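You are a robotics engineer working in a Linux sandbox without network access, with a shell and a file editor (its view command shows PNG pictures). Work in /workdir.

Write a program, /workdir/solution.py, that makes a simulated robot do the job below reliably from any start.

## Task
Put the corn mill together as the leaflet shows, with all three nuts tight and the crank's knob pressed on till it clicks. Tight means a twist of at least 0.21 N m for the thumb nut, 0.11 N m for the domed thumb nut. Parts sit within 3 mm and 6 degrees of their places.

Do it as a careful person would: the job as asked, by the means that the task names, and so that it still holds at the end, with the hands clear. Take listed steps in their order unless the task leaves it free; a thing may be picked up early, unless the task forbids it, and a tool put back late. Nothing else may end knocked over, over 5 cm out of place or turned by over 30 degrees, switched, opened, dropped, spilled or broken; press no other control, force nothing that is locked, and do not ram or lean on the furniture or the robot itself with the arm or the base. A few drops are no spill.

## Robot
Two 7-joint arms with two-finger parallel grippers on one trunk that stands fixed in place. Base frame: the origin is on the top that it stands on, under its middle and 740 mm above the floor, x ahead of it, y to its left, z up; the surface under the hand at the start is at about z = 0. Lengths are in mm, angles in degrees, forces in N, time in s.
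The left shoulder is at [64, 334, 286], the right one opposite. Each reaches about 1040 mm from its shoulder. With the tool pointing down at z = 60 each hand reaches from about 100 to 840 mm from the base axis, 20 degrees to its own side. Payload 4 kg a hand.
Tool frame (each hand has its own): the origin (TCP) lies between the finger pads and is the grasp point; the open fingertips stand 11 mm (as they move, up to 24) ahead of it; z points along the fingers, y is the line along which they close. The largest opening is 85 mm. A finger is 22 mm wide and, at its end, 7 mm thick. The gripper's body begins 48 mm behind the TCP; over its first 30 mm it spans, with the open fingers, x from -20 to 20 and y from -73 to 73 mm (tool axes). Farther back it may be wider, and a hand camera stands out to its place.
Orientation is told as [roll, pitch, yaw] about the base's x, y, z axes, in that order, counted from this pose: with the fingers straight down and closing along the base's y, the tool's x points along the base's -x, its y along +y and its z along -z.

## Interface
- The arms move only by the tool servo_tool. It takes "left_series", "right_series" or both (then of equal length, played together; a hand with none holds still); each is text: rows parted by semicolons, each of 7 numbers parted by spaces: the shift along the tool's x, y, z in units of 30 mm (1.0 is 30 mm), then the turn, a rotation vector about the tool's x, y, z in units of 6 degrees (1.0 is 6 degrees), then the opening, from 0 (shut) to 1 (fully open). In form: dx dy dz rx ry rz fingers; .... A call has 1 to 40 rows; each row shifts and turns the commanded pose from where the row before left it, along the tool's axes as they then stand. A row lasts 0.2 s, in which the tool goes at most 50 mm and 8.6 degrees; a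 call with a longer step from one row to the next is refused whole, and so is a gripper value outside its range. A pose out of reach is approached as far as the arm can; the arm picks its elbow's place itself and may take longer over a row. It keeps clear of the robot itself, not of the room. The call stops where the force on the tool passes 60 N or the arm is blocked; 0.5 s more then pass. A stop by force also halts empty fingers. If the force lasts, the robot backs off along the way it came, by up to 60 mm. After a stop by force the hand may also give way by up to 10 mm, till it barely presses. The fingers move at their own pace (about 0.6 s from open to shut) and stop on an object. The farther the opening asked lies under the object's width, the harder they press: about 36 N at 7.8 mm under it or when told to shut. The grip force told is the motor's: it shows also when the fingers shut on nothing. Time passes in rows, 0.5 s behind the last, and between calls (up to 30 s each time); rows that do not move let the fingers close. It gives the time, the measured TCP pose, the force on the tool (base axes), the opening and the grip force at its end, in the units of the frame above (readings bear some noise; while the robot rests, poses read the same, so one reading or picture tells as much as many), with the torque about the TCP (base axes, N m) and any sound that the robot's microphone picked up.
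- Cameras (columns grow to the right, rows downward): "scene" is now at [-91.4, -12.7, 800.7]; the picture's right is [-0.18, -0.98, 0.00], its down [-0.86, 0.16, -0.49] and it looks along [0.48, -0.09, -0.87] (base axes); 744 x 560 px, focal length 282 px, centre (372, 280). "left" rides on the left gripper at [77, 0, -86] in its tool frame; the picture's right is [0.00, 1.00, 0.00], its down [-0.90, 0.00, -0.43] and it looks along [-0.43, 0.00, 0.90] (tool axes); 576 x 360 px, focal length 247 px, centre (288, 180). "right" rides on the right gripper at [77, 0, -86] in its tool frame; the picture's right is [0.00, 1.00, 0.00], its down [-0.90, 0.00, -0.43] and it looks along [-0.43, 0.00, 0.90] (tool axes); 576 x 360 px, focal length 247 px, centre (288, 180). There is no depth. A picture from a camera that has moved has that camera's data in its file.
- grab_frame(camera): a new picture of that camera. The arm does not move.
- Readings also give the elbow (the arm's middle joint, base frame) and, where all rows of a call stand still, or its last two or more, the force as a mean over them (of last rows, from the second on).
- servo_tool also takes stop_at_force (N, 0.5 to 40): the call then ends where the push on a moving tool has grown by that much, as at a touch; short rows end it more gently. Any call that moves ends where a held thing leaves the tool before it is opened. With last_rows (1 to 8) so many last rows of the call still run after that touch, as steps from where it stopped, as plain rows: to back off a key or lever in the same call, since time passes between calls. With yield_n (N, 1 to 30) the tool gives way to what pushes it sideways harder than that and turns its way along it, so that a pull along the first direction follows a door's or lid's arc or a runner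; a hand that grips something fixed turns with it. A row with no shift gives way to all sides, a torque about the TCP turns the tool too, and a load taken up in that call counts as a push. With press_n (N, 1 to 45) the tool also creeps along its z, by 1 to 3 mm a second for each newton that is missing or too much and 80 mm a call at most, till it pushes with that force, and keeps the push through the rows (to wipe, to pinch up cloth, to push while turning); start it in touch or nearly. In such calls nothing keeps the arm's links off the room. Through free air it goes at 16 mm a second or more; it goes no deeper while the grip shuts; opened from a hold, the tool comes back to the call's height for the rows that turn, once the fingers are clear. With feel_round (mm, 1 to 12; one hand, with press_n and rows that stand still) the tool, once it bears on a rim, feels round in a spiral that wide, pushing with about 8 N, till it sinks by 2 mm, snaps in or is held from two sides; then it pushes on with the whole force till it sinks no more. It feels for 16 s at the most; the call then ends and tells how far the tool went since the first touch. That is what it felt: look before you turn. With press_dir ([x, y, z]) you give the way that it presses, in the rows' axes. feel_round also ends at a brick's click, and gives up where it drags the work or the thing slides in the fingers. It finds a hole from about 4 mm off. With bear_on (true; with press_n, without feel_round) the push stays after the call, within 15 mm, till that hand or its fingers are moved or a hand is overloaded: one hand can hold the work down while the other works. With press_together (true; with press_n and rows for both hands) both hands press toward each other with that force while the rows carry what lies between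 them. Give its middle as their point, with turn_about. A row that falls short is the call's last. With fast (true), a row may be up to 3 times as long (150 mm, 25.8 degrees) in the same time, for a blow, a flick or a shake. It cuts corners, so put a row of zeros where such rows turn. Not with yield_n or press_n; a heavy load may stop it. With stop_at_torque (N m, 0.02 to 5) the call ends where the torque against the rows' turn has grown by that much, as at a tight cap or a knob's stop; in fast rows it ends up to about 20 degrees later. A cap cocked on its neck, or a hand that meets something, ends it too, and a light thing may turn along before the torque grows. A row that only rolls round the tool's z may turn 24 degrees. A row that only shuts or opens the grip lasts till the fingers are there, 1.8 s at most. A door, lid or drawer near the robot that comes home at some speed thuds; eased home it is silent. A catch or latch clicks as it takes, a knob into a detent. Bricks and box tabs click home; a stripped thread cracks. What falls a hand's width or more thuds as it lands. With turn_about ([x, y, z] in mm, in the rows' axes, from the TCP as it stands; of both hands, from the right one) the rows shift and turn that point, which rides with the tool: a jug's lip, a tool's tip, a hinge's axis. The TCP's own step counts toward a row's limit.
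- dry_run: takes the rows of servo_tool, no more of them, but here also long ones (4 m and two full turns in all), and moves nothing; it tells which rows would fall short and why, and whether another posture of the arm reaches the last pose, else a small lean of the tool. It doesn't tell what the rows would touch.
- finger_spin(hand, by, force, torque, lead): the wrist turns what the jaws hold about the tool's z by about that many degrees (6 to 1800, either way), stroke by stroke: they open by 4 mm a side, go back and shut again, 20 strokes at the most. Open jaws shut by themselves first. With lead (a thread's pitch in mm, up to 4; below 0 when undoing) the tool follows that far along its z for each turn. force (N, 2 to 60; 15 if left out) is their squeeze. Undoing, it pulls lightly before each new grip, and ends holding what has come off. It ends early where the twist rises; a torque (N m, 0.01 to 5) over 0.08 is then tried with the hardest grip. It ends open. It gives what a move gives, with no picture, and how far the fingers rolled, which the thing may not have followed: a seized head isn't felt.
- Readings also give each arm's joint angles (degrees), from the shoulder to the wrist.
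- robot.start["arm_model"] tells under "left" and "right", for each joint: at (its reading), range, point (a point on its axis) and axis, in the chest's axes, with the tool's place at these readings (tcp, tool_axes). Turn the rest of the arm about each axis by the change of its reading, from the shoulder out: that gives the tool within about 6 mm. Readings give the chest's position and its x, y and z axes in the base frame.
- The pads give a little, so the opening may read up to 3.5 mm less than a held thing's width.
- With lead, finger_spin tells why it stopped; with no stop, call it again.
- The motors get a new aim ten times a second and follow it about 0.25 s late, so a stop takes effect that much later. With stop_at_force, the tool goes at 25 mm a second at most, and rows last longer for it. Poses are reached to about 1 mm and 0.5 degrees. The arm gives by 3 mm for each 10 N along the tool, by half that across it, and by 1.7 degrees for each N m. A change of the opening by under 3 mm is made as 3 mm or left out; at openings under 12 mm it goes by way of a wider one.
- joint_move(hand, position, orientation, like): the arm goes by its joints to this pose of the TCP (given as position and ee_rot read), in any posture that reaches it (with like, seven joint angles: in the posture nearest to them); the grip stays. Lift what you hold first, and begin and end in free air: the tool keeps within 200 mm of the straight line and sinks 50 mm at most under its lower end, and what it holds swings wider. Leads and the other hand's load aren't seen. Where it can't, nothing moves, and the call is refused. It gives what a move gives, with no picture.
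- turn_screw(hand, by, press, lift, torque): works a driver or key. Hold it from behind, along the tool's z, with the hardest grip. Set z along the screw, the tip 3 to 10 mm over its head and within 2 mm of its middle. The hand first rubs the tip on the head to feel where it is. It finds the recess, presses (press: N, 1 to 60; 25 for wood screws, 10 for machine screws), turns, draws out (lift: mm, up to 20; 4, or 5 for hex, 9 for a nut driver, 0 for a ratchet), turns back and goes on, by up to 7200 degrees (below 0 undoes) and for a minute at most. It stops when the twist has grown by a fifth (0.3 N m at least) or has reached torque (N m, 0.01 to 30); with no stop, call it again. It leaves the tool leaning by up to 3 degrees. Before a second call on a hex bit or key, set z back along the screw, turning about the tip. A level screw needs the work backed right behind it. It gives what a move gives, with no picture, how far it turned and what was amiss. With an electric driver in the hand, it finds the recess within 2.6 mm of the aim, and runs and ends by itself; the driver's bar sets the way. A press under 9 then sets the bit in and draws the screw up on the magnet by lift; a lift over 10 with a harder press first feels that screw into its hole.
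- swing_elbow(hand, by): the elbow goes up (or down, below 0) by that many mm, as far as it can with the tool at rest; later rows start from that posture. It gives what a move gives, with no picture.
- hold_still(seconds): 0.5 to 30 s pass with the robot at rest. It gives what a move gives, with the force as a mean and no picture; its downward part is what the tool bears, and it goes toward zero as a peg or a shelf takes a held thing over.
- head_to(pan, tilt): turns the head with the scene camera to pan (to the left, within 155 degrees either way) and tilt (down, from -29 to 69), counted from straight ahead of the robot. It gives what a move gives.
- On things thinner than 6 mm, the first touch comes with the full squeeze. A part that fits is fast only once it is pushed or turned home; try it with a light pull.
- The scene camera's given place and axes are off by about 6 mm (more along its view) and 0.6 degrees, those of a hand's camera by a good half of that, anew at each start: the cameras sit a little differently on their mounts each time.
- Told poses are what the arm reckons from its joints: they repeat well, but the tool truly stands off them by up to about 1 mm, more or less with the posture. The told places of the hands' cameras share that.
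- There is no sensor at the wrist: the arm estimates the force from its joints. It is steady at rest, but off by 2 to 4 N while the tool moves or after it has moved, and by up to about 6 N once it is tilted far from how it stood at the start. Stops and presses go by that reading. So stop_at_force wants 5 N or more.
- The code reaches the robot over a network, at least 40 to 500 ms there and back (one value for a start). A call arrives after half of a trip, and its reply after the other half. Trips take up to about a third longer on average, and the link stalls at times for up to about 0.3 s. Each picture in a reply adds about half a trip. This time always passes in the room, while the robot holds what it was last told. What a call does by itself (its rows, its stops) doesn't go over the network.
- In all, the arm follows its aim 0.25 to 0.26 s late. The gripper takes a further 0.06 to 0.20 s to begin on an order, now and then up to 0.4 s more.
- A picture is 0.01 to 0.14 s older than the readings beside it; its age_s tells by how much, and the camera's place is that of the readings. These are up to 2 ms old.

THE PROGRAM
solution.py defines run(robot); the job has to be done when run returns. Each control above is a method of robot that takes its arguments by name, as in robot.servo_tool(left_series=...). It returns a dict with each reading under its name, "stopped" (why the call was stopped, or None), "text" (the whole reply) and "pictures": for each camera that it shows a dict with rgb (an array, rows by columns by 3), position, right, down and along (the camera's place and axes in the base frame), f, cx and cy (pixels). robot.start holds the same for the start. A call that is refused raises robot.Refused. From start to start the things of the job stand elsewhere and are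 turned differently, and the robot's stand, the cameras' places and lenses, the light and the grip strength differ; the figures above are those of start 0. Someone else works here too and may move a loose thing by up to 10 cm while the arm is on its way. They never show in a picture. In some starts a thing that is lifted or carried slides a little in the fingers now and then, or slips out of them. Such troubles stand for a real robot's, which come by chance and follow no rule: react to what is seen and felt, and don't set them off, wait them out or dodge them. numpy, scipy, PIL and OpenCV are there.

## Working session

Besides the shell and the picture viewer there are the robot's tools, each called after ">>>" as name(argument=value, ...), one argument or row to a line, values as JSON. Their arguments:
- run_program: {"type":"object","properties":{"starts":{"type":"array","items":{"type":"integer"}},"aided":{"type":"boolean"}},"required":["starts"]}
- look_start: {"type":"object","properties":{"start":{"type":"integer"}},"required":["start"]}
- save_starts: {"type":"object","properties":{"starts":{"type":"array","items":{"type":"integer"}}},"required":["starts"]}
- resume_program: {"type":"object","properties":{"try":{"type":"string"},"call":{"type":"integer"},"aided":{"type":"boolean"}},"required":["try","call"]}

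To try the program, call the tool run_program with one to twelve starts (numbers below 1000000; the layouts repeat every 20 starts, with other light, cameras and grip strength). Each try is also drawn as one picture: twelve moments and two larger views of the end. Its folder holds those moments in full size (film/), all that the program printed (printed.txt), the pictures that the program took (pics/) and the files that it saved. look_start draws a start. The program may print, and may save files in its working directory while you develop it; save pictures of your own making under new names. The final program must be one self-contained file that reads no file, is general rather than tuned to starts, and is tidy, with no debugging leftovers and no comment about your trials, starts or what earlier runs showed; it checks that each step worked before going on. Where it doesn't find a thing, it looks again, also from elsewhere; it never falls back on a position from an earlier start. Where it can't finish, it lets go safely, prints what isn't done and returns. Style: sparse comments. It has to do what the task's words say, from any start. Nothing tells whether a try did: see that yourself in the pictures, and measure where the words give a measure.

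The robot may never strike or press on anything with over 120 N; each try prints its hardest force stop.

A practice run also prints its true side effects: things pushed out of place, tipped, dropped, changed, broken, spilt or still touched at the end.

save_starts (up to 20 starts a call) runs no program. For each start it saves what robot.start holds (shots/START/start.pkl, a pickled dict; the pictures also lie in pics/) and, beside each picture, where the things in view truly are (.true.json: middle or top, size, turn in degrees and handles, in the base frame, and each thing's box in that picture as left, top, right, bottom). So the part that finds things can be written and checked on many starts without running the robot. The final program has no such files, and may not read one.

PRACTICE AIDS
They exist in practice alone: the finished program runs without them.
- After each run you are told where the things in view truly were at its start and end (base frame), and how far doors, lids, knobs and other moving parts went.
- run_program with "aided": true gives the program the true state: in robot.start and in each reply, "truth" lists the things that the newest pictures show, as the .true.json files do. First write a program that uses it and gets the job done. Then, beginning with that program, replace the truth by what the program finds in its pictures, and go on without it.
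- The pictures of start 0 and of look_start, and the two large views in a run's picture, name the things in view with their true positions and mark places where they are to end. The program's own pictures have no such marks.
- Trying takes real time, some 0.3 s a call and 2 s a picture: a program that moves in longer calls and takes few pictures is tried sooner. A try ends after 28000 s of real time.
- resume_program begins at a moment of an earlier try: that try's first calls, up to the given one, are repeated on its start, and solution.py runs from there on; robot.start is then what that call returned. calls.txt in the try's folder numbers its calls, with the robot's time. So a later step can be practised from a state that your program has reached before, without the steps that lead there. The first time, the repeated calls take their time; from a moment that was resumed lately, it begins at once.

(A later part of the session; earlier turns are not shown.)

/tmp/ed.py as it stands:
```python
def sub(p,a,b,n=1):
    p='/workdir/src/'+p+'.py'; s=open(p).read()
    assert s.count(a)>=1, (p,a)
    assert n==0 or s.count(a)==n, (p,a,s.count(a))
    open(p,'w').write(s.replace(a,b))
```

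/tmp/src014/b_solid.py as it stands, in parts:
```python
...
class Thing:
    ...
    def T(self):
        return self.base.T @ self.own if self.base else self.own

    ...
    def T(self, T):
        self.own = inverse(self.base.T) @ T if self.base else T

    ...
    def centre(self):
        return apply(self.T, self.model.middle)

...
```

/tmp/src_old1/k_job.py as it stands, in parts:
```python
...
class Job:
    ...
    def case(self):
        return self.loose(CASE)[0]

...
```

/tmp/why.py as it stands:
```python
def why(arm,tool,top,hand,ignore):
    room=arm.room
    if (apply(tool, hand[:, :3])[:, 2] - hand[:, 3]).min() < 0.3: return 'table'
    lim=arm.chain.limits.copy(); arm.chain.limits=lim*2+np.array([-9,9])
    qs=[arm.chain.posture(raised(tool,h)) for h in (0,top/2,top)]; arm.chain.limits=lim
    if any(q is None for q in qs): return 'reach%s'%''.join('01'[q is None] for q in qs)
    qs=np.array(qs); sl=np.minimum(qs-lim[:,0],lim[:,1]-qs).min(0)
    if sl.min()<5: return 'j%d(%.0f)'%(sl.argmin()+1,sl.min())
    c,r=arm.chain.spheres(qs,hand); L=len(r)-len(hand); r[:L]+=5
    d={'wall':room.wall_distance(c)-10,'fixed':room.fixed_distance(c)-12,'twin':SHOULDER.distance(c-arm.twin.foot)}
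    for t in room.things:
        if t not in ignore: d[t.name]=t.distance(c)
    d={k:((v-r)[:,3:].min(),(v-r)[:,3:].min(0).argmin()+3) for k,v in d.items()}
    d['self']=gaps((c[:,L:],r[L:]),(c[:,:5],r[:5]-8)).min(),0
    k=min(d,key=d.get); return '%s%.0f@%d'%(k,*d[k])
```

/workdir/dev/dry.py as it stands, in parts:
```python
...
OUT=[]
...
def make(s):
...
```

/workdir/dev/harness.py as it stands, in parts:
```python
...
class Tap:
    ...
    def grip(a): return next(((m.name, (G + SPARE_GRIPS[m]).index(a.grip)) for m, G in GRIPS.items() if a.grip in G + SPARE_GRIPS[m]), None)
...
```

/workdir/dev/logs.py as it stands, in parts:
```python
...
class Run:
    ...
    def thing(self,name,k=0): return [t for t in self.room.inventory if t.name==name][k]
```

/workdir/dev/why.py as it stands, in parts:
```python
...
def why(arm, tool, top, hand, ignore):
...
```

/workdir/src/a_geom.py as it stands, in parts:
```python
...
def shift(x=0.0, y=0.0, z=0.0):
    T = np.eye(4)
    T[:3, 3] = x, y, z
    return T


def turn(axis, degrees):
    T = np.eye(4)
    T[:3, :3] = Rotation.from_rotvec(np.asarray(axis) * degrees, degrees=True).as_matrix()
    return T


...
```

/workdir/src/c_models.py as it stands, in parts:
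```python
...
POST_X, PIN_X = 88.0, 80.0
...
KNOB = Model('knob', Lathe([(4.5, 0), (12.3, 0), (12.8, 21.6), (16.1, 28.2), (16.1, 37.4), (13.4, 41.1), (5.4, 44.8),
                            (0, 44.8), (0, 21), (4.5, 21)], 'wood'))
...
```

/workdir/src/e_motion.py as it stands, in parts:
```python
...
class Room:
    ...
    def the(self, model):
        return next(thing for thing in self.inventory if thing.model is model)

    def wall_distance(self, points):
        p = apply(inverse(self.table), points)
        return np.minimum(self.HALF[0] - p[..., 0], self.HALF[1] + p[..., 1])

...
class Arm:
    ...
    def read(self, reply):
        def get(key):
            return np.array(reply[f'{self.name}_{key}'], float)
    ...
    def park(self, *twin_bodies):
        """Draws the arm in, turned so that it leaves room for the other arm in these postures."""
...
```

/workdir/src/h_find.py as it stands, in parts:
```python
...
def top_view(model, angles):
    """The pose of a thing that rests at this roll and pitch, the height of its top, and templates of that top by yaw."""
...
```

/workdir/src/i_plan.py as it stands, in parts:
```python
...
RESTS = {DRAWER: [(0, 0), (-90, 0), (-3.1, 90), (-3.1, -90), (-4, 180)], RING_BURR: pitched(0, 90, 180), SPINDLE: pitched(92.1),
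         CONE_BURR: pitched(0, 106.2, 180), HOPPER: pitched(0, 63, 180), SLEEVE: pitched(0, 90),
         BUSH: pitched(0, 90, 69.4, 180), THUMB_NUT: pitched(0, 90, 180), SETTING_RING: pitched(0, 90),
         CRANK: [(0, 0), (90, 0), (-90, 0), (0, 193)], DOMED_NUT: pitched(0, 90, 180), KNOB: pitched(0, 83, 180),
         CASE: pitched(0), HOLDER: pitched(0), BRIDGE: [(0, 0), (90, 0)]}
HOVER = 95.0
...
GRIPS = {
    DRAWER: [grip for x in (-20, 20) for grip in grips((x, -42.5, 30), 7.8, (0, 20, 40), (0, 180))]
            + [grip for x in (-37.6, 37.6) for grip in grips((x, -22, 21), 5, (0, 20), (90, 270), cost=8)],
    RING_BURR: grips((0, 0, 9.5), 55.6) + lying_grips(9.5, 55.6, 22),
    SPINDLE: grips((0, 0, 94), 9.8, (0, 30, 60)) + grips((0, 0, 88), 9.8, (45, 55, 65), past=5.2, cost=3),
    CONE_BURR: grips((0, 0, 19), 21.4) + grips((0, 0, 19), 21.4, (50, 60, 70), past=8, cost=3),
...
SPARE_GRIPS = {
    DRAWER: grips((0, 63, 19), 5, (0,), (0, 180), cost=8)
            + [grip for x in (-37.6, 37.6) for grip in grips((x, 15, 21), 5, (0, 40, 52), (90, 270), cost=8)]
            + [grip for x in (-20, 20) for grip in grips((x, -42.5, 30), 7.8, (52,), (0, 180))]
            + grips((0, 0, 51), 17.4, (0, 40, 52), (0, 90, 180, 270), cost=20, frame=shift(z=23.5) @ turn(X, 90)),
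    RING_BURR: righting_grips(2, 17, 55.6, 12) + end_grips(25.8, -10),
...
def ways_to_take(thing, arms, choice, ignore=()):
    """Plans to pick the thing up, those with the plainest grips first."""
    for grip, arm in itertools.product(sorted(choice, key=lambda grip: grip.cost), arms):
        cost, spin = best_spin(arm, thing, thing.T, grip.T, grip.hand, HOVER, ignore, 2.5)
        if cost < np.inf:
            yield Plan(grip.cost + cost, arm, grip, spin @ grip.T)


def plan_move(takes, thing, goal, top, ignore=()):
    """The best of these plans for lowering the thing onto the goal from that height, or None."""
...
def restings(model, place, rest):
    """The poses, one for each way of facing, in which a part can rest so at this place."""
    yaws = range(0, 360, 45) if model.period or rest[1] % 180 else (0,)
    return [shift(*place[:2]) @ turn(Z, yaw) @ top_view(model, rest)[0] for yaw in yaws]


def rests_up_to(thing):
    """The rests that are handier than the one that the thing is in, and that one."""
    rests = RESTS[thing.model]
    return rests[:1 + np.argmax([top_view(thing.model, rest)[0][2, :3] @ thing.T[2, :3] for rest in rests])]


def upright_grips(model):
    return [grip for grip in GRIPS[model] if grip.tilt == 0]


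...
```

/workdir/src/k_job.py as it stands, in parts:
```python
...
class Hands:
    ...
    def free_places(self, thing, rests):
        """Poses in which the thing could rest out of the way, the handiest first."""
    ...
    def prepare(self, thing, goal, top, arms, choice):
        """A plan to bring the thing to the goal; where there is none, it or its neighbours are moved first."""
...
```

```bash
cd /workdir && cat dev/dry.py dev/why.py; diff old/src015/i_plan.py src/i_plan.py | head -150
```

```text
"""Runs the whole job on a kinematic stand-in with perfect vision: python dev/dry.py layouts..."""
exec(open('/workdir/dev/fake.py').read())
import traceback
LAY=pickle.load(open('/workdir/dev/layouts.pkl','rb'))
OUT=[]
def note(*a):
    if a[0] in('set aside','TROUBLE','fork','crank yaw','drag'): OUT.append('<%s>'%' '.join(str(np.round(x,1)) if not isinstance(x,str) else x for x in a if not (isinstance(x,np.ndarray) and abs(x).max()>2)))
    if a[0]=='reach for': OUT.append('%s:%s%d/%d'%(a[1][:5],a[2][0],a[3],a[4]))
def fit_in_hand(load,view): return .7
def fit_along(thing,view,others,place,values):
    if thing.model is DRAWER:
        v=-(thing.own[1,3]+21.3)
    else: v=0
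    thing.own=place(v); return .7,v
Scout.confirm=lambda *a,**k:None
Scout.glance=Scout.cross_check=lambda *a,**k:None
def search(self):
    for t in self.room.inventory:
        if t.own is not None: t.lost=False
Scout.search=search
Room.look=lambda *a,**k:None
gap_=Job.drawer_gap
def gap(self,*a):
    seen=[]; Room.look=lambda *a:seen.append(1) or 1
    r=gap_(self,*a); Room.look=lambda *a,**k:None
    if not seen: OUT.append('<NO DRAWER VIEW>')
    return r
Job.drawer_gap=gap
Scout.spot_crank_=Scout.spot_crank
def spot(self):
    case=self.room.the(CASE); seen=[]; Room.look=lambda *a:seen.append(1) or 1
    self.look_closely(apply(case.T, circle(PIN_X, 200, 30)[:, :3]), 240, 0, 180, 15); Room.look=lambda *a,**k:None
    if not seen: OUT.append('<NO VIEW>')
Scout.spot_crank=spot
class Dry(Sim):
    calls=0; travel=0; width=0
    def joint_move(self,hand,position,orientation,like):
        self.calls+=1; self.high+=[position[2]]*any(a.load is not None and a.name==hand for a in self.job.arms); self.travel+=np.abs(np.array(like)-self.now[hand+'_joint angles']).max(); return Sim.joint_move(self,hand,position,orientation,like)
    def servo_tool(self,**k):
        if 'press_n' in k: return dict(self.reply(),heard='snap')
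        r=Sim.servo_tool(self,**k)
        for n in('left','right'):
            if self.now[n+'_joint angles'] is None: raise RuntimeError('out of reach')
            if self.now[n+'_finger_gap']==0: self.now[n+'_finger_gap']=self.width.get(n,0)
        return self.reply()
    spins=0
    def finger_spin(self,**k):
        self.spins+=1; self.now[k['hand']+'_finger_gap']=38
        return dict(self.reply(),**{'fingers rolled':1080},stopped=None if self.spins%2 else 'torque asked for')
def make(s):
    sim=Dry(s); sim.width={}; sim.high=[]; job=sim.job=Job(sim); room=job.room
    room.table=find_table(View(sim.start['pictures']['scene'])); room.floor=100.
    cells=apply(room.table,list(itertools.product(range(-385,386,22),range(-583,584,22),[10]))); job.scout.cells=cells[room.fixed_distance(cells)>10]
    for t in LAY[s]:
        m=globals()[NAMES[t['name']]]; T=true_pose(t)
        if m is SPINDLE: m,T=HOLDER,raised(T,-8)
        th=next(x for x in room.inventory if x.model is m and x.lost); th.own,th.lost=T,False
    lf=room.the(LEAFLET); lf.own=find_leaflet(View(sim.start['pictures']['scene']),room); lf.lost=False
    reach=job.reach_for
    def reach_for(thing,plan): sim.width[plan.arm.name]=plan.grip.width; reach(thing,plan)
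    job.reach_for=reach_for
    hold,feel,pin=job.hold_crank,job.feel_top,job.find_pin
    def hold_crank(fork,h): sim.width[fork.arm.name]=22; hold(fork,h)
    def find_pin(*a):
        with contextlib.suppress(Trouble): pin(*a)
    job.hold_crank,job.feel_top,job.find_pin,job.scout.surveyed=hold_crank,lambda *a:feel(*a)*0,find_pin,True
    return sim,job
if __name__=='__main__':
  for s in map(int,sys.argv[1:]):
    sim,job=make(s); OUT.clear(); t0=time.time()
    miss=[t.name for t in job.room.inventory if t.lost]
    job.scout.catch_up=lambda n:None
    try:
        for a in job.arms: a.park()
        for step in STEPS:
            if step.model.name in miss: continue
            if not job.do(step): OUT.append('FAILED'); break
        job.leave()
    except Exception: OUT.append(traceback.format_exc()[-900:])
    print(s,miss,'%.0fs'%(time.time()-t0),sim.calls,int(sim.travel),'high %d/%d'%(sum(z>330 for z in sim.high),len(sim.high)),' '.join(OUT),flush=True)
exec(open('/workdir/dev/slides.py').read().split("if __name__")[0])
import re
def why(arm, tool, top, hand, ignore):
    corner = 2.6 * abs(tool[2, 0] * tool[2, 2])
    if abs(tool[2,1])>.3 or angle_between(tool[:3, 2], -Z)>71: return None
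    if (apply(tool, hand[:, :3])[:, 2] - hand[:, 3]).min() < max(corner, 0.3): return 'table'
    ends = [arm.chain.posture(raised(tool, h)) for h in (0, top)]
    if ends[0] is None or ends[1] is None: return 'reach'
    if np.abs(ends[0] - ends[1]).max() > 60: return 'jump'
    qs = [arm.chain.refine(raised(tool, h), ends[0] + (ends[1] - ends[0]) * h / top) for h in (0, 8, *np.arange(20, top, 22), top)]
    if any(q is None for q in qs): return 'refine'
    qs=np.array(qs); room=arm.room
    if arm.chain.slack(qs)<3: return 'slack'
    free=room.clearance(arm, qs, hand, ignore, other=False).min()
    if free>=2.5: return 'OK'
    c,r=arm.chain.spheres(qs,hand); L=len(r)-len(hand)
    d={'wall':room.wall_distance(c)-10,'fixed':room.fixed_distance(c)-12}
    for t in room.things:
        if t not in ignore: d[t.name]=t.distance(c.reshape(-1,3)).reshape(c.shape[:2])
    d={k:(v-r)[:,3:].min() for k,v in d.items()}
    k=min(d,key=d.get); return '%s'%k, round(float(d[k]))
if __name__=='__main__':
  seen=set()
  for name in sorted(glob.glob('/workdir/runs/016_*')):
    hits=[(int(m[1]),m[2] or m[3]) for m in re.finditer(r'\[(\d+) \d+s\] (?:RESULT (.*) no take|TROUBLE no grip suits the (.*))',open(name+'/notes.txt').read())]
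    if not hits: continue
    R=Run(os.path.basename(name))
    for c,n in dict.fromkeys(hits):
        if (name,n) in seen: continue
        seen.add((name,n))
        R.state(c,True); ths=[t for t in R.room.things if t.name==n]
        for th in ths:
            res={}
            for g in GRIPS[th.model]+SPARE_GRIPS[th.model]:
                for a in R.job.arms:
                    for s in range(0,360,th.model.period or 15):
                        w=why(a,th.T@turn(Z,s)@g.T,HOVER,g.hand,[th])
                        if isinstance(w,tuple): res[w[0]]=max(res.get(w[0],-999),w[1])
                        elif w: res[w]=res.get(w,0)+1
            print(name[-11:],c,n,th.centre.round(),th.T[2,:3],'wall %.0f edge %.0f'%(R.room.wall_distance(th.centre),R.room.edge_distance(th.centre)),res)
5,8c5,14
< # The tilts at which a part can come to rest; the first is the usual one.
< RESTS = {RING_BURR: (0, 90), SPINDLE: (92.1,), CONE_BURR: (0, 106.2, 180), HOPPER: (0, 63, 180), SLEEVE: (0, 90),
<          BUSH: (0, 90, 69.4, 180), THUMB_NUT: (0, 90, 180), SETTING_RING: (0, 90), DOMED_NUT: (0, 90, 180),
<          KNOB: (83, 0, 180)}
---
> def pitched(*angles):
>     return [(0, angle) for angle in angles]
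> 
> 
> # How each part can come to rest, as roll and pitch; the handiest way first.
> RESTS = {DRAWER: [(0, 0), (-90, 0), (-3.1, 90), (-3.1, -90), (-4, 180)], RING_BURR: pitched(0, 90, 180), SPINDLE: pitched(92.1),
>          CONE_BURR: pitched(0, 106.2, 180), HOPPER: pitched(0, 63, 180), SLEEVE: pitched(0, 90),
>          BUSH: pitched(0, 90, 69.4, 180), THUMB_NUT: pitched(0, 90, 180), SETTING_RING: pitched(0, 90),
>          CRANK: [(0, 0), (90, 0), (-90, 0), (0, 193)], DOMED_NUT: pitched(0, 90, 180), KNOB: pitched(0, 83, 180),
>          CASE: pitched(0), HOLDER: pitched(0), BRIDGE: [(0, 0), (90, 0)]}
13c19
<     """A way to hold a part: the tool's axis runs through `at`, and the fingertips reach past it by `bite`."""
---
>     """A way to hold a part, given by the pose of the fingertips' middle in the part's frame."""
15,17c21,23
<     def __init__(self, at, width, bite, yaw=0.0, tilt=0.0, cost=0.0):
<         self.T = tool_pose(at, yaw, tilt) @ shift(z=bite - fingertip(width))
<         self.width, self.wide, self.tilt, self.cost = width, width + 16, tilt, cost + abs(tilt) / 3
---
>     def __init__(self, tip, width, tilt, cost=0.0):
>         self.T = tip @ shift(z=-fingertip(width))
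>         self.width, self.wide, self.tilt, self.cost = width, min(width + 16, FULL_GAP), tilt, cost
21,23c27,46
< def bite(depth, tilt):
<     """How far fingers at this tilt can reach past a point, if their tips are to end this depth under it."""
<     return (depth - 11 * abs(math.sin(math.radians(tilt)))) / abs(math.cos(math.radians(tilt)))
---
> def grips(at, width, tilts=(0, 15, 30, 45), yaws=(0,), past=22.0, cost=0.0, best=0.0, frame=np.eye(4)):
>     """Grips whose pads cover the upright through `at`, end at its height, and reach no farther than `past` beyond it."""
>     found = []
>     for yaw, tilt in itertools.product(yaws, tilts):
>         cos, sin = abs(math.cos(math.radians(tilt))), math.sin(math.radians(tilt))
>         ahead, up = 11 * cos - max(11 * (cos ** 2 - sin ** 2), 22 * cos - past), math.copysign(11 * sin, 90 - tilt)
>         for side in (1, -1) if tilt % 180 else (1,):
>             tip = frame @ shift(*at) @ turn(Z, yaw) @ tool_pose((side * ahead, 0, up), 0, side * tilt)
>             found.append(Grip(tip, width, side * tilt, cost + abs(tilt - best) / 3))
>     return found
> 
> 
> def lying_grips(low, width, past):
>     """Grips on a round part that lies on its side, slanting so that it can be stood up."""
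>     return grips((0, 0, low), width, (40, 50, 60), past=past, cost=3)
> 
> 
> def righting_grips(low, high, width, past):
>     """Grips that move a round part as it lies, or take it from underneath."""
>     return grips((0, 0, low), width, (90,), past=past) + grips((0, 0, high), width, (110, 122, 135, 160, 180), past=past)
26,28c49,51
< def grips(at, width, depth, yaws=(0,), tilts=(0, 15, 30, 45), cost=0.0):
<     return [Grip(at, width, bite(depth, tilt), yaw, side * tilt, cost)
<             for yaw in yaws for tilt in tilts for side in ((1, -1) if tilt else (1,))]
---
> def end_grips(length, past):
>     """Grips on the two ends of a round part that has rolled up against something."""
>     return grips((0, 0, -past), length, (0,), cost=25, frame=shift(z=length / 2) @ turn(X, 90))
31,35c54,57
< def lying_grips(z, width, depth, height, tilts=(40, 50, 60, 130)):
<     """Slanting grips that also suit a round part which lies on its side, with its point z at this height."""
<     bites = {tilt: min(bite(depth, tilt), 9) for tilt in tilts} | {90: 9, 110: 9}
<     return [Grip((0, 0, z), width, min(most, bite(height - 1, 90 - tilt)), 0, side * tilt, 3)
<             for tilt, most in bites.items() for side in (1, -1)]
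---
> def stabbing(at, depth, yaw, tilt, most=np.inf):
>     """The pose of fingertips that point through `at` and end this depth under it."""
>     bite = (depth - 11 * abs(math.sin(math.radians(tilt)))) / math.cos(math.radians(tilt))
>     return tool_pose(at, yaw, tilt) @ shift(z=min(bite, most))
37a60
> # Grips that put a part on the mill, and those that only move it about on the table.
39,54c62,75
<     DRAWER: [grip for x in (-20, 20) for grip in grips((x, -42.5, 38), 7.8, 8, (0, 180), (0, 20, 40))]
<             + [grip for x in (-37.6, 37.6) for grip in grips((x, -22, 30), 5, 9, (90, 270), (0, 20), 8)],
<     RING_BURR: grips((0, 0, 19), 55.6, 9.5) + lying_grips(19, 55.6, 9.5, 27),
<     SPINDLE: grips((0, 0, 112), 9.8, 18, (0, 30, 60)) + lying_grips(95, 9.8, 18, 6.2, (45, 55, 65)),
<     CONE_BURR: grips((0, 0, 27), 21, 8) + lying_grips(26, 21, 7, 11.5, (50, 60, 70, 140)),
<     HOPPER: grips((0, 51.3, 51), 4.8, 7.5) + grips((0, -51.3, 51), 4.8, 7.5),
<     SLEEVE: grips((0, 0, 63), 19.8, 15) + lying_grips(60, 19.8, 15, 9.9, (40, 50, 60)),
<     BRIDGE: grips((0, 0, 7), 32, 5) + [grip for x in (-58, 58) for grip in grips((x, 0, 7), 32, 5, cost=15)],
<     BUSH: grips((0, 0, 19), 27, 5.5) + lying_grips(18, 27, 4.5, 13.4),
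<     THUMB_NUT: grips((0, 0, 9.5), 29.2, 6.5) + lying_grips(8.5, 29.2, 6, 14.6),
<     SETTING_RING: grips((0, 0, 9), 33.3, 7) + lying_grips(8, 33.3, 6, 16.8, (40, 50, 60)),
<     CRANK: grips((36, 0, 7), 13.8, 5, (0, 180), (0, 15, 30)),
<     DOMED_NUT: grips((0, 0, 7), 24.9, 5) + lying_grips(6, 24.9, 4.5, 12.4),
<     KNOB: grips((0, 0, 33), 31.8, 11, tilts=(0,)) + [
<         Grip((0, 0, 33), 31.8, 8, 0, side * tilt, 8 + abs(tilt - 42) / 4 - tilt / 3)
<         for tilt in (25, 35, 45, 55, 65, 83, 100, 115, 130) for side in (1, -1)],
---
>     DRAWER: [grip for x in (-20, 20) for grip in grips((x, -42.5, 30), 7.8, (0, 20, 40), (0, 180))]
>             + [grip for x in (-37.6, 37.6) for grip in grips((x, -22, 21), 5, (0, 20), (90, 270), cost=8)],
>     RING_BURR: grips((0, 0, 9.5), 55.6) + lying_grips(9.5, 55.6, 22),
>     SPINDLE: grips((0, 0, 94), 9.8, (0, 30, 60)) + grips((0, 0, 88), 9.8, (45, 55, 65), past=5.2, cost=3),
>     CONE_BURR: grips((0, 0, 19), 21.4) + grips((0, 0, 19), 21.4, (50, 60, 70), past=8, cost=3),
>     HOPPER: grips((0, 51.3, 43.5), 4.8) + grips((0, -51.3, 43.5), 4.8),
>     SLEEVE: grips((0, 0, 48), 19.8) + lying_grips(46, 19.8, 8.4),
>     BRIDGE: grips((0, 0, 2), 32) + [grip for x in (-58, 58) for grip in grips((x, 0, 2), 32, cost=15)],
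>     BUSH: grips((0, 0, 13.5), 26.8) + lying_grips(13.5, 26.8, 11.5),
>     THUMB_NUT: grips((0, 0, 3), 29.4) + lying_grips(2, 29.4, 12.5),
>     SETTING_RING: grips((0, 0, 2), 33.3) + lying_grips(2, 33.3, 14.5),
>     CRANK: grips((36, 0, 2), 13.8, (0, 15, 30), (0, 180)),
>     DOMED_NUT: grips((0, 0, 2), 24.7, (0,)) + grips((0, 0, 1.6), 24.7, (15, 30)) + lying_grips(1.6, 24.7, 10.5),
>     KNOB: grips((0, 0, 22), 31.8, (0,)) + grips((0, 0, 21), 31.8, (25, 35, 45, 55, 65), past=13, cost=8, best=42),
56,58c77,96
< FAR_DRAWER_GRIPS = grips((0, 63, 28), 5, 9, (0, 180), cost=8) + [
<     grip for x in (-37.6, 37.6) for grip in grips((x, 15, 30), 5, 9, (90, 270), cost=8)]
< FORKS = [Grip((PIN_X, 0, 6), 22, min(bite(14, tilt), 9), by + 180 * (tilt > 0), tilt, abs(by) / 8 - abs(tilt) / 3)
---
> SPARE_GRIPS = {
>     DRAWER: grips((0, 63, 19), 5, (0,), (0, 180), cost=8)
>             + [grip for x in (-37.6, 37.6) for grip in grips((x, 15, 21), 5, (0, 40, 52), (90, 270), cost=8)]
>             + [grip for x in (-20, 20) for grip in grips((x, -42.5, 30), 7.8, (52,), (0, 180))]
>             + grips((0, 0, 51), 17.4, (0, 40, 52), (0, 90, 180, 270), cost=20, frame=shift(z=23.5) @ turn(X, 90)),
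>     RING_BURR: righting_grips(2, 17, 55.6, 12) + end_grips(25.8, -10),
>     SPINDLE: grips((0, 0, 65), 9.8, (90,), past=5.7),
>     CONE_BURR: grips((0, 0, 19.5), 21.4, (90, 105), past=7) + grips((0, 0, 12), 37.4, (125, 140, 160, 180)),
>     HOPPER: grips((0, 0, 12), 66, (110, 122, 135)),
>     SLEEVE: grips((0, 0, 30), 19.8, (90,), past=8.4) + end_grips(76, 2),
>     BRIDGE: [grip for x in (-75, 75) for grip in grips((x, 0, 2), 32, (0, 30), cost=20)],
>     BUSH: righting_grips(7, 22.2, 26.8, 11.5) + end_grips(23.6, 2),
>     THUMB_NUT: righting_grips(-2, 13.3, 29.4, 12.5) + end_grips(14.8, 5),
>     SETTING_RING: grips((0, 0, -3), 33.3, (90,), past=12) + end_grips(15.6, 6),
>     CRANK: grips((PIN_X, 0, 12.5), 7.8, (40, 50, 60), (90, 270), past=8, cost=8)
>            + [grip for roll in (-90, 90) for grip in grips((0, 0, -6), 11.8, (0, 30), (0, 180), frame=shift(36, 0, 6) @ turn(X, roll))],
>     DOMED_NUT: righting_grips(-5, 15, 24.7, 10.5) + end_grips(19, 4),
>     KNOB: righting_grips(22, 43.3, 31.8, 12) + end_grips(44.8, 3),
> }
> FORKS = [Grip(stabbing((PIN_X, 0, 6), 14, by + 180 * (tilt > 0), tilt, 9), 22, tilt, abs(by) / 8)
71c109,110
<     if (apply(tool, hand[:, :3])[:, 2] - hand[:, 3]).min() < 0.3 or tool[2, 2] > -0.1:
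---
>     corner = 2.6 * abs(tool[2, 0] * tool[2, 2])  # by which a slanting pad stands out of its spheres
>     if (apply(tool, hand[:, :3])[:, 2] - hand[:, 3]).min() < max(corner, 0.3):
90,93c129,135
<     spins = [turn(Z, angle) for angle in range(0, 360, thing.model.period or 15)]
<     slants = [abs((T @ spin @ hold)[2, 1]) for spin in spins]
<     return min(((strain(arm, T @ spin @ hold, top, hand, [thing, *ignore], least) + 40 * slant if slant < 0.3 else np.inf, spin)
<                 for spin, slant in zip(spins, slants)), key=first)
---
>     def cost(spin):
>         tool = T @ spin @ hold
>         sideways, slant = abs(tool[2, 1]), angle_between(tool[:3, 2], -Z)
>         if sideways > 0.3 or slant > 71:
>             return np.inf
>         return strain(arm, tool, top, hand, [thing, *ignore], least) + 40 * sideways + max(slant - 55, 0)
>     return min(((cost(spin), spin) for spin in (turn(Z, angle) for angle in range(0, 360, thing.model.period or 15))), key=first)
115,116c157,166
```

```bash
cd /workdir && export OMP_NUM_THREADS=1 OPENBLAS_NUM_THREADS=1; cat src/a_geom.py src/d_kin.py; cat > /tmp/t_knob.py <<'E'
exec(open('/workdir/dev/dry.py').read().split("if __name__")[0])
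exec(open('/workdir/dev/why.py').read().split("import re")[1].split("if __name__")[0])
for s in (0,5,1):
    sim,job=make(s); th=job.room.the(KNOB)
    print(s,th.centre.round(),th.T[2].round(2), job.room.wall_distance(th.centre))
    for g in GRIPS[KNOB]+SPARE_GRIPS[KNOB]:
        res={}
        for a in job.arms:
            for sp in range(0,360,15):
                w=why(a,th.T@turn(Z,sp)@g.T,HOVER,g.hand,[th])
                if isinstance(w,tuple): res[w[0]]=max(res.get(w[0],-999),w[1])
                elif w: res[w]=res.get(w,0)+1
        print('  ',g.tilt,res)
E
python /tmp/t_knob.py
```

```text
"""Puts the corn mill together, step by step as its leaflet shows."""
import contextlib
import functools
import itertools
import math

import cv2
import numpy as np
from scipy.spatial.transform import Rotation

X, Y, Z = np.eye(3)
FINGERS_DOWN = np.diag([-1.0, 1.0, -1.0])
FULL_GAP = 85.3


class Trouble(Exception):
    """A step did not work out."""


class NoWay(Trouble):
    """An arm cannot get somewhere; nothing has been touched."""


class NoPlan(Trouble):
    """No arm and no grip will do."""


# ---------------------------------------------------------------- geometry

def first(pair):
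    return pair[0]


def unit(v):
    return v / np.maximum(np.linalg.norm(v, axis=-1, keepdims=True), 1e-9)


def wrap(angle, period=360.0):
    return (angle + period / 2) % period - period / 2


def shift(x=0.0, y=0.0, z=0.0):
    T = np.eye(4)
    T[:3, 3] = x, y, z
    return T


def turn(axis, degrees):
    T = np.eye(4)
    T[:3, :3] = Rotation.from_rotvec(np.asarray(axis) * degrees, degrees=True).as_matrix()
    return T


def pose(R, p):
    T = np.eye(4)
    T[:3, :3], T[:3, 3] = R, p
    return T


def inverse(T):
    return pose(T[:3, :3].T, -T[:3, :3].T @ T[:3, 3])


def apply(T, points):
    return np.asarray(points) @ T[:3, :3].T + T[:3, 3]


def raised(T, by):
    return shift(z=by) @ T


def heading(v):
    return math.degrees(math.atan2(v[1], v[0]))


def angle_between(a, b):
    return math.degrees(math.acos(np.clip(unit(a) @ unit(b), -1, 1)))


def rotvec(T):
    return Rotation.from_matrix(T[:3, :3]).as_rotvec(degrees=True)


def tool_pose(p, yaw, tilt=0.0):
    """Fingers down at p; yaw 0 has the camera on the -x side, and a positive tilt lowers the camera."""
    return shift(*p) @ turn(Z, yaw) @ turn(Y, -tilt) @ pose(FINGERS_DOWN, np.zeros(3))


def between(A, B, step, degrees):
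    """Poses on the straight way from A to B, without A."""
    d, r = B[:3, 3] - A[:3, 3], rotvec(inverse(A) @ B)
    n = max(1, math.ceil(np.linalg.norm(d) / step), math.ceil(np.linalg.norm(r) / degrees))
    return [shift(*(d * k / n)) @ A @ turn(r, k / n) for k in range(1, n + 1)]


# ---------------------------------------------------------------- the arm's shape

def fingertip(gap):
    """How far the fingertips stand ahead of the TCP at this opening."""
    return math.sqrt(57.5 ** 2 - (gap / 2 - 5.7) ** 2) - 33.0


def beads(a, b, radius, count):
    return [[*p, radius] for p in np.linspace(a, b, count)]


def hand_spheres(gap):
    """The gripper as spheres (x, y, z, radius) in the tool frame."""
    y, tip, share = gap / 2, fingertip(gap), gap / FULL_GAP
    spheres = []
    for s in (-1, 1):
        for x in (-7.5, 0, 7.5):
            spheres += beads((x, s * (y + 3.7), tip - 3.7), (x, s * (y + 3.7), tip - 34), 3.9, 6)
            spheres += beads((x, s * (y + 10), tip - 10), (x, s * (y + 10), tip - 34), 4.5, 4)
        for x in (-9, 9):
            spheres += beads((x, s * (y + 20), tip - 47), (x, s * (55 + 9 * share), -63 - 22 * share), 10, 6)
            spheres += beads((x, s * (y + 9), tip - 43), (x, s * 13, -76), 10, 5)
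        spheres += [[0, s * 28, -78, 22], [77, s * 8, -95, 20]]
        spheres += beads((60, s * 10, -165), (60, s * 32, -165), 24, 2)
    spheres += [[0, 0, -68, 21], [50, 0, -112, 10]] + beads((0, 0, -118), (0, 0, -178), 43, 3)
    return np.array(spheres)


class Chain:
    """Kinematics of one arm, from the model that the robot tells."""
    LINKS = ((1, 2, 2, 62), (2, 3, 3, 58), (3, 3, 1, 68), (3, 4, 4, 52), (4, 5, 2, 50), (5, 6, 3, 48))

    def __init__(self, model, chest):
        self.zero, self.limits = np.array(model['at']), np.array(model['range'])
        self.points, self.axes = np.array(model['point']) + chest, unit(np.array(model['axis']))
        self.cross = [np.cross(a, -np.eye(3)) for a in self.axes]
        self.tool = pose(Rotation.from_matrix(np.array(model['tool_axes']).T).as_matrix(),
                         np.array(model['tcp']) + chest)
        T, points, axes = self.forward(np.zeros(7))
        self.shoulder = np.array([*points[0, :2], points[1, 2]])
        self.upper, self.fore, self.hand = np.diff([points[1, 2], points[3, 2], points[5, 2], T[2, 3]])
        self.signs = np.sign(axes.sum(1))

    def forward(self, q):
        """Tool pose, joint points and joint axes, for one posture or a stack of them."""
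        a = np.radians(np.asarray(q) - self.zero)[..., None, None]
        R, t = np.eye(3), np.zeros(3)
        points, axes = np.empty((2, *a.shape[:-2], 3))
        for i, K in enumerate(self.cross):
            points[..., i, :], axes[..., i, :] = R @ self.points[i] + t, R @ self.axes[i]
            R = R @ (np.eye(3) + np.sin(a[..., i, :, :]) * K + (1 - np.cos(a[..., i, :, :])) * (K @ K))
            t = points[..., i, :] - R @ self.points[i]
        T = np.zeros((*a.shape[:-3], 4, 4))
        T[..., :3, :3], T[..., :3, 3], T[..., 3, 3] = R @ self.tool[:3, :3], R @ self.tool[:3, 3] + t, 1
        return T, points, axes

    def refine(self, T, q):
        """The posture near q that reaches T with the third joint unchanged."""
        q, free = np.array(q, float), [0, 1, 3, 4, 5, 6]
        for _ in range(20):
            now, points, axes = self.forward(q)
            error = np.r_[T[:3, 3] - now[:3, 3], 300 * np.radians(rotvec(T @ inverse(now)))]
            if np.linalg.norm(error) < 0.3:
                return q
            J = np.vstack([np.cross(axes, now[:3, 3] - points).T, 300 * axes.T])[:, free]
            step = np.degrees(np.linalg.solve(J.T @ J + 25 * np.eye(6), J.T @ error))
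            q[free] += step * min(1, 25 / np.abs(step).max())
        return None

    def posture(self, T):
        """The elbow-up posture for a tool pose, or None."""
        reach = T[:3, 3] - self.hand * T[:3, 2] - self.shoulder
        d, u, f = np.linalg.norm(reach), self.upper, self.fore
        if not 240 < d < u + f - 2:
            return None
        bend = math.degrees(math.acos((d * d - u * u - f * f) / (2 * u * f)))
        lean = angle_between(reach, Z) - math.degrees(math.acos((u * u + d * d - f * f) / (2 * u * d)))
        q = np.array([heading(reach), lean, 0, bend, 0, 0, 0]) * self.signs
        W = self.forward(q)[0][:3, :3].T @ T[:3, :3]
        q[4:] = np.array([heading(-W[:, 2]), angle_between(W[:, 2], Z), -heading(W[2])]) * self.signs[4:]
        q = self.refine(T, q)
        if q is not None and abs(q[6]) > self.limits[6, 1] - 15:  # the elbow swings out to relieve the wrist
            swung = [self.refine(T, q + [0, 0, by, 0, 0, 0, 0]) for by in (-20, 20)]
            q = max([q] + [other for other in swung if other is not None], key=self.slack)
        return q if q is not None and self.slack(q) > 0 else None

    def slack(self, q):
        """Degrees left to the nearest joint limit, less a reserve."""
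        return np.minimum(q - self.limits[:, 0], self.limits[:, 1] - q).min() - 2.0

    def spheres(self, qs, hand):
        """Centres (postures, spheres, 3) and radii of the links, then of the given tool-frame spheres."""
        T, points, _ = self.forward(np.atleast_2d(qs))
        centres, radii = [], []
        for a, b, count, radius in self.LINKS:
            for t in np.arange(count) / count:
                centres.append(points[:, a] * (1 - t) + points[:, b] * t)
                radii.append(radius)
        in_hand = np.einsum('nij,sj->nsi', T[:, :3, :3], hand[:, :3]) + T[:, None, :3, 3]
        return np.concatenate([np.stack(centres, 1), in_hand], 1), np.r_[radii, hand[:, 3]]
0 [ 253. -253.   15.] [ 0.99  0.    0.12 12.26] 431.1344977181352
   0 {}
   25 {'table': 4, 'fixed': -29, 'reach': 1}
   -25 {'table': 6}
   35 {'table': 4, 'fixed': -26, 'reach': 1}
   -35 {'fixed': -34, 'table': 4, 'reach': 1}
   45 {'table': 4, 'fixed': -28, 'reach': 1}
   -45 {'fixed': -30, 'table': 4, 'reach': 1}
   55 {'table': 4, 'fixed': -20, 'reach': 1}
   -55 {'fixed': -21, 'table': 4, 'reach': 1}
   65 {'table': 4, 'fixed': 8, 'reach': 1}
   -65 {'fixed': -5, 'table': 4, 'reach': 1}
   90 {'table': 4, 'OK': 1, 'reach': 1}
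   -90 {'OK': 1, 'table': 4, 'reach': 1}
   110 {'table': 4, 'OK': 2}
   -110 {'OK': 2, 'table': 4}
   122 {'table': 4, 'OK': 2}
   -122 {'OK': 2, 'table': 4}
   135 {'table': 4, 'reach': 1, 'OK': 1}
   -135 {'reach': 1, 'table': 4, 'OK': 1}
   160 {}
   -160 {}
   180 {}
   0 {'table': 2, 'reach': 5, 'OK': 6, 'case': -35, 'slack': 1}
5 [ 199. -217.   15.] [ 0.99  0.    0.12 12.26] 410.0280192861332
   0 {}
   25 {'table': 4, 'reach': 2}
   -25 {'table': 6}
   35 {'table': 4, 'reach': 2}
   -35 {'reach': 2, 'table': 4}
   45 {'table': 4, 'fixed': -70, 'reach': 1}
   -45 {'fixed': -77, 'table': 4, 'reach': 1}
   55 {'table': 4, 'fixed': -56, 'reach': 1}
   -55 {'fixed': -60, 'table': 4, 'reach': 1}
   65 {'table': 4, 'fixed': -24, 'reach': 1}
   -65 {'fixed': -35, 'table': 4, 'reach': 1}
   90 {'table': 4, 'OK': 1, 'reach': 1}
   -90 {'fixed': 20, 'table': 4, 'reach': 1}
   110 {'table': 4, 'case': -18}
   -110 {'case': 3, 'table': 4}
   122 {'table': 4, 'case': -29}
   -122 {'case': -27, 'table': 4}
   135 {'table': 4, 'case': -34}
   -135 {'case': -22, 'table': 4}
   160 {}
   -160 {}
   180 {}
   0 {'table': 2, 'reach': 5, 'OK': 6, 'fixed': -4, 'jump': 1, 'crank': -7}
1 [ 168. -274.   15.] [ 0.99  0.    0.12 12.26] 416.38976213801476
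   0 {}
   25 {'table': 4, 'reach': 1, 'jump': 1}
   -25 {'table': 6}
   35 {'table': 4, 'reach': 1, 'jump': 1}
   -35 {'reach': 1, 'table': 4, 'OK': 1}
   45 {'table': 4, 'reach': 1, 'jump': 1}
   -45 {'reach': 1, 'table': 4, 'OK': 1}
   55 {'table': 4, 'reach': 2}
   -55 {'reach': 2, 'table': 4}
   65 {'table': 4, 'fixed': 7, 'reach': 1}
   -65 {'OK': 1, 'table': 4, 'reach': 1}
   90 {'table': 4, 'fixed': -10, 'reach': 1}
   -90 {'fixed': -10, 'table': 4, 'reach': 1}
   110 {'table': 4, 'fixed': -15, 'reach': 1}
   -110 {'fixed': -15, 'table': 4, 'reach': 1}
   122 {'table': 4, 'fixed': -15, 'reach': 1}
   -122 {'fixed': -15, 'table': 4, 'reach': 1}
   135 {'table': 4, 'fixed': -10, 'reach': 1}
   -135 {'fixed': -10, 'table': 4, 'reach': 1}
   160 {}
   -160 {}
   180 {}
   0 {'table': 2, 'case': -16, 'OK': 1, 'fixed': 1, 'reach': 8}
```

```bash
cd /workdir && export OMP_NUM_THREADS=1 OPENBLAS_NUM_THREADS=1; cat > /tmp/t_knob.py <<'E'
exec(open('/workdir/dev/dry.py').read().split("if __name__")[0])
for s in (0,5):
    sim,job=make(s); th=job.room.the(KNOB); OUT.clear()
    job.scout.catch_up=lambda n:None
    for a in job.arms: a.park()
    goal=job.case.T@shift(PIN_X,0,201)
    t0=time.time()
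    try:
        p=job.prepare(th,goal,60,job.arms,upright_grips(KNOB)); print('ok',p.arm.name)
    except Trouble as e: print(e)
    print(s,time.time()-t0,OUT)
E
python /tmp/t_knob.py; python dev/dry.py 0 | cut -c1-2500
```

```text
no grip suits the knob
0 7.253110408782959 ['<set aside bush [0. 0. 1.]>', 'bush:r30/15', '<set aside crank [0. 0. 1.]>', 'crank:r40/23', '<set aside crank [0. 0. 1.]>', 'crank:r15/7', '<set aside crank [0. 0. 1.]>', 'crank:r15/7', '<set aside crank [0. 0. 1.]>', 'crank:r15/7', '<set aside crank [0. 0. 1.]>', 'crank:r15/7']
no grip suits the knob
5 4.802784204483032 ['<set aside thumb nut [0. 0. 1.]>', 'thumb:l0/6', '<set aside crank [0. 0. 1.]>', 'crank:l0/10', '<set aside crank [0. 0. 1.]>', 'crank:r30/12', '<set aside crank [0. 0. 1.]>', 'crank:r30/12', '<set aside crank [0. 0. 1.]>', 'crank:r30/12', '<set aside crank [0. 0. 1.]>', 'crank:r30/12']
knob: no grip suits the knob
knob: no grip suits the knob
knob: no grip suits the knob
knob: no grip suits the knob
knob: no grip suits the knob
knob: no grip suits the knob
knob: no grip suits the knob
knob: no grip suits the knob
knob: no grip suits the knob
knob: no grip suits the knob
knob: no grip suits the knob
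knob: no grip suits the knob
0 [] 109s 173 6152 high 1/28 <set aside hopper [0. 0. 1.]> hoppe:l0/1 drawe:r0/8 ring :l0/1 spind:l30/12 cone :l30/11 hoppe:l30/11 sleev:l0/1 sleev:l0/3 bridg:r0/2 bush:r30/15 <set aside thumb nut [0. 0. 1.]> thumb:r40/27 thumb:r0/2 <set aside thumb nut [0. 0. 1.]> thumb:r15/9 thumb:r0/1 setti:r45/18 <crank yaw 0> crank:l-15/10 <fork left 21.1 45> domed:r0/9 <drag knob right> <drag knob right> <drag knob right> <drag knob right> <drag knob right> <drag knob right> <TROUBLE no grip suits the knob> <drag knob right> <drag knob right> <drag knob right> <drag knob right> <drag knob right> <drag knob right> <TROUBLE no grip suits the knob> <drag knob right> <drag knob right> <drag knob right> <drag knob right> <drag knob right> <drag knob right> <TROUBLE no grip suits the knob> <drag knob right> <drag knob right> <drag knob right> <drag knob right> <drag knob right> <drag knob right> <TROUBLE no grip suits the knob> <drag knob right> <drag knob right> <drag knob right> <drag knob right> <drag knob right> <drag knob right> <TROUBLE no grip suits the knob> <drag knob right> <drag knob right> <drag knob right> <drag knob right> <drag knob right> <drag knob right> <TROUBLE no grip suits the knob> <drag knob right> <drag knob right> <drag knob right> <drag knob right> <drag knob right> <drag knob right> <TROUBLE no grip suits the knob> <drag knob right> <drag knob right> <drag knob right> <drag knob right> <drag knob right> <drag knob right> <TROUBLE no grip suits the knob> <drag knob right> <drag knob right> <drag knob right> <drag knob right> <drag knob right> <drag knob right> <TROUBLE no grip suits the knob> <drag knob right> <drag knob right> <drag knob right> <drag knob right> <drag knob right> <drag knob right> <TROUBLE no grip suits the knob> <drag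 knob right> <drag knob right> <drag knob right> <drag knob right> <drag knob right> <drag knob right> <TROUBLE no grip suits the knob> <drag knob right> <drag knob right> <drag knob right> <drag knob right> <drag knob right> <drag knob right> <TROUBLE no grip suits the knob> FAILED
```

```bash
cd /workdir && export OMP_NUM_THREADS=1 OPENBLAS_NUM_THREADS=1; grep -n "def top_view" -A22 src/h_find.py; cat > /tmp/t_knob.py <<'E'
exec(open('/workdir/dev/dry.py').read().split("if __name__")[0])
for s in (0,5):
    sim,job=make(s); th=job.room.the(KNOB); OUT.clear()
    for t in job.room.loose:
        if t is not th: t.lost=True
    for a in job.arms: a.park()
    takes=list(ways_to_take(th, job.arms, GRIPS[KNOB]+SPARE_GRIPS[KNOB]))
    print([(p.arm.name,p.grip.tilt,round(p.cost)) for p in takes], rests_up_to(th))
    places=job.free_places(th,rests_up_to(th))
    print(len(places))
    start=th.T
    for pl in places[:40]:
        th.T=start
        p=plan_move(takes,th,pl,HOVER)
        th.T=pl
        tk=list(ways_to_take(th, job.arms, GRIPS[KNOB]+SPARE_GRIPS[KNOB]))
        ok=[bool(plan_move(tk,th,T,HOVER)) for T in restings(KNOB,th.centre,(0,0))]
        print(pl[:3,3].round(),pl[:3,2].round(2),p and (p.arm.name,p.grip.tilt),[(q.arm.name[0],q.grip.tilt) for q in tk][:5],ok)
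E
python /tmp/t_knob.py | cut -c1-220 | head -60
```

```text
30:def top_view(model, angles):
31-    """The pose of a thing that rests at this roll and pitch, the height of its top, and templates of that top by yaw."""
32-    rest = turn(X, angles[0]) @ turn(Y, angles[1]) @ shift(*-model.middle)
33-    rest = raised(rest, -apply(rest, model.hull)[:, 2].min()) if any(angles) else shift(*-model.middle[:2])
34-    level = abs(rest[2, 2]) > 0.999
35-    n = math.ceil((np.linalg.norm(apply(rest, model.hull)[:, :2], axis=1).max() + 10) / CELL)
36-    ticks, levels = np.arange(-n, n + 1) * CELL, np.arange(1.0, apply(rest, model.hull)[:, 2].max(), 1.5)
37-    heights = np.zeros((len(ticks), len(ticks)))
38-    for z in levels:
39-        points = apply(inverse(rest), np.stack(np.meshgrid(ticks, ticks, [z]), -1)[:, :, 0])
40-        heights[np.any([s.distance(points) < 0.5 for s in model.solids if s.look == model.look], 0)] = z
41-    top = (heights > 0).astype(np.float32)
42-    rim = cv2.dilate(top, np.ones((9, 9))) - cv2.dilate(top, np.ones((3, 3)))
43-    if model.look == 'grey' and level:  # steel mirrors the table, except on top
44-        top *= heights > np.percentile(heights[heights > 0], 80) - 3
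45-    template = top / top.sum() - 0.7 * rim / rim.sum()
46-    period = (model.period or 1) if level else 360
47-    yaws = np.linspace(0, period, math.ceil(period / min(20, 1000 / model.radius)), endpoint=False)
48-    turned = [cv2.warpAffine(template, cv2.getRotationMatrix2D((n, n), -yaw, 1), template.shape) for yaw in yaws]
49-    return rest, np.percentile(heights[top > 0], [50, 90]).mean(), dict(zip(yaws, turned))
50-
51-
52-def guesses(view, room, model, angles, count):
[('left', 0, 39), ('right', 0, 47), ('left', 90, 41), ('left', -90, 46), ('left', 110, 49), ('right', 110, 40), ('left', -110, 55), ('right', -110, 51), ('left', 122, 59), ('right', 122, 43), ('left', -122, 65), ('right'
8
[191. 103.   0.] [0. 0. 1.] None [('l', 0), ('r', 0), ('l', 45), ('r', 45), ('l', -45)] [True]
[ 302. -315.    0.] [0. 0. 1.] None [('l', 0), ('l', 45), ('r', 45), ('l', -45), ('r', -45)] [True]
[ 390. -337.    0.] [0. 0. 1.] None [('r', 0), ('l', 45), ('r', 45), ('l', -45), ('r', -45)] [True]
[279. 169.   0.] [0. 0. 1.] None [('l', 0), ('r', 0), ('l', 45), ('r', 45), ('l', -45)] [True]
[ 457. -403.    0.] [0. 0. 1.] None [('r', 0), ('l', 45), ('r', 45), ('l', -45), ('r', -45)] [True]
[ 325. -403.    0.] [0. 0. 1.] None [('r', 0), ('l', 45), ('r', 45), ('l', -45), ('r', -45)] [True]
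[ 545. -402.    0.] [0. 0. 1.] None [('r', 0), ('l', 45), ('r', 45), ('l', -45), ('r', -45)] [True]
[ 391. -469.    0.] [0. 0. 1.] None [('r', 0), ('l', 45), ('r', 45), ('l', -45), ('r', -45)] [True]
[('left', 0, 43), ('right', 0, 34), ('left', 90, 50)] [(0, 0)]
8
[ 383. -279.    0.] [0. 0. 1.] None [('l', 0), ('r', 0), ('l', 45), ('r', 45), ('l', -45)] [True]
[ 295. -302.    0.] [0. 0. 1.] None [('l', 0), ('l', 45), ('r', 45), ('l', -45), ('r', -45)] [True]
[ 119. -148.    0.] [0. 0. 1.] None [('l', 0), ('l', 45), ('r', 45), ('l', -45), ('r', -45)] [True]
[ 362. -367.    0.] [0. 0. 1.] None [('r', 0), ('l', 45), ('r', 45), ('l', -45), ('r', -45)] [True]
[ 450. -367.    0.] [0. 0. 1.] None [('r', 0), ('l', 45), ('r', 45), ('l', -45), ('r', -45)] [True]
[ 274. -390.    0.] [0. 0. 1.] None [('l', 45), ('r', 45), ('l', -45), ('r', -45), ('l', 35)] [True]
[ 207. -236.    0.] [0. 0. 1.] None [('l', 0), ('l', 45), ('r', 45), ('l', -45), ('r', -45)] [True]
[359. 227.   0.] [0. 0. 1.] None [('l', 0), ('r', 0), ('l', 45), ('r', 45), ('l', -45)] [True]
```

```bash
cd /workdir && export OMP_NUM_THREADS=1 OPENBLAS_NUM_THREADS=1; cat /tmp/ed.py; python - <<'E'
exec(open('/tmp/ed.py').read())
sub('src/i_plan.py','''    rests = RESTS[thing.model]
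    return rests[:1 + np.argmax([top_view(thing.model, rest)[0][2, :3] @ thing.T[2, :3] for rest in rests])]
''','''    rests, axes = RESTS[thing.model], [0, 1, 2] if thing.model.period == 360 else [2]
    return rests[:1 + np.argmin([np.linalg.norm((top_view(thing.model, rest)[0] - thing.T)[2, axes]) for rest in rests])]
''')
E
(python dev/dry.py 0 5 6 7 8 9 10 11 > /tmp/dry_a.txt 2>&1 &) ; python dev/dry.py 12 13 14 15 16 17 18 19 > /tmp/dry_b.txt 2>&1; sleep 20; cat /tmp/dry_a.txt /tmp/dry_b.txt | cut -c1-700
```

```text
def sub(p,a,b,n=1):
    p='/workdir/src/'+p+'.py'; s=open(p).read()
    assert s.count(a)>=1, (p,a)
    assert n==0 or s.count(a)==n, (p,a,s.count(a))
    open(p,'w').write(s.replace(a,b))
Still running in the background as job /tmp/bash_jobs.1000/821ce5194c58 (pid 26512).Traceback (most recent call last):
  File "<stdin>", line 2, in <module>
  File "<string>", line 2, in sub
FileNotFoundError: [Errno 2] No such file or directory: '/workdir/src/src/i_plan.py.py'
```

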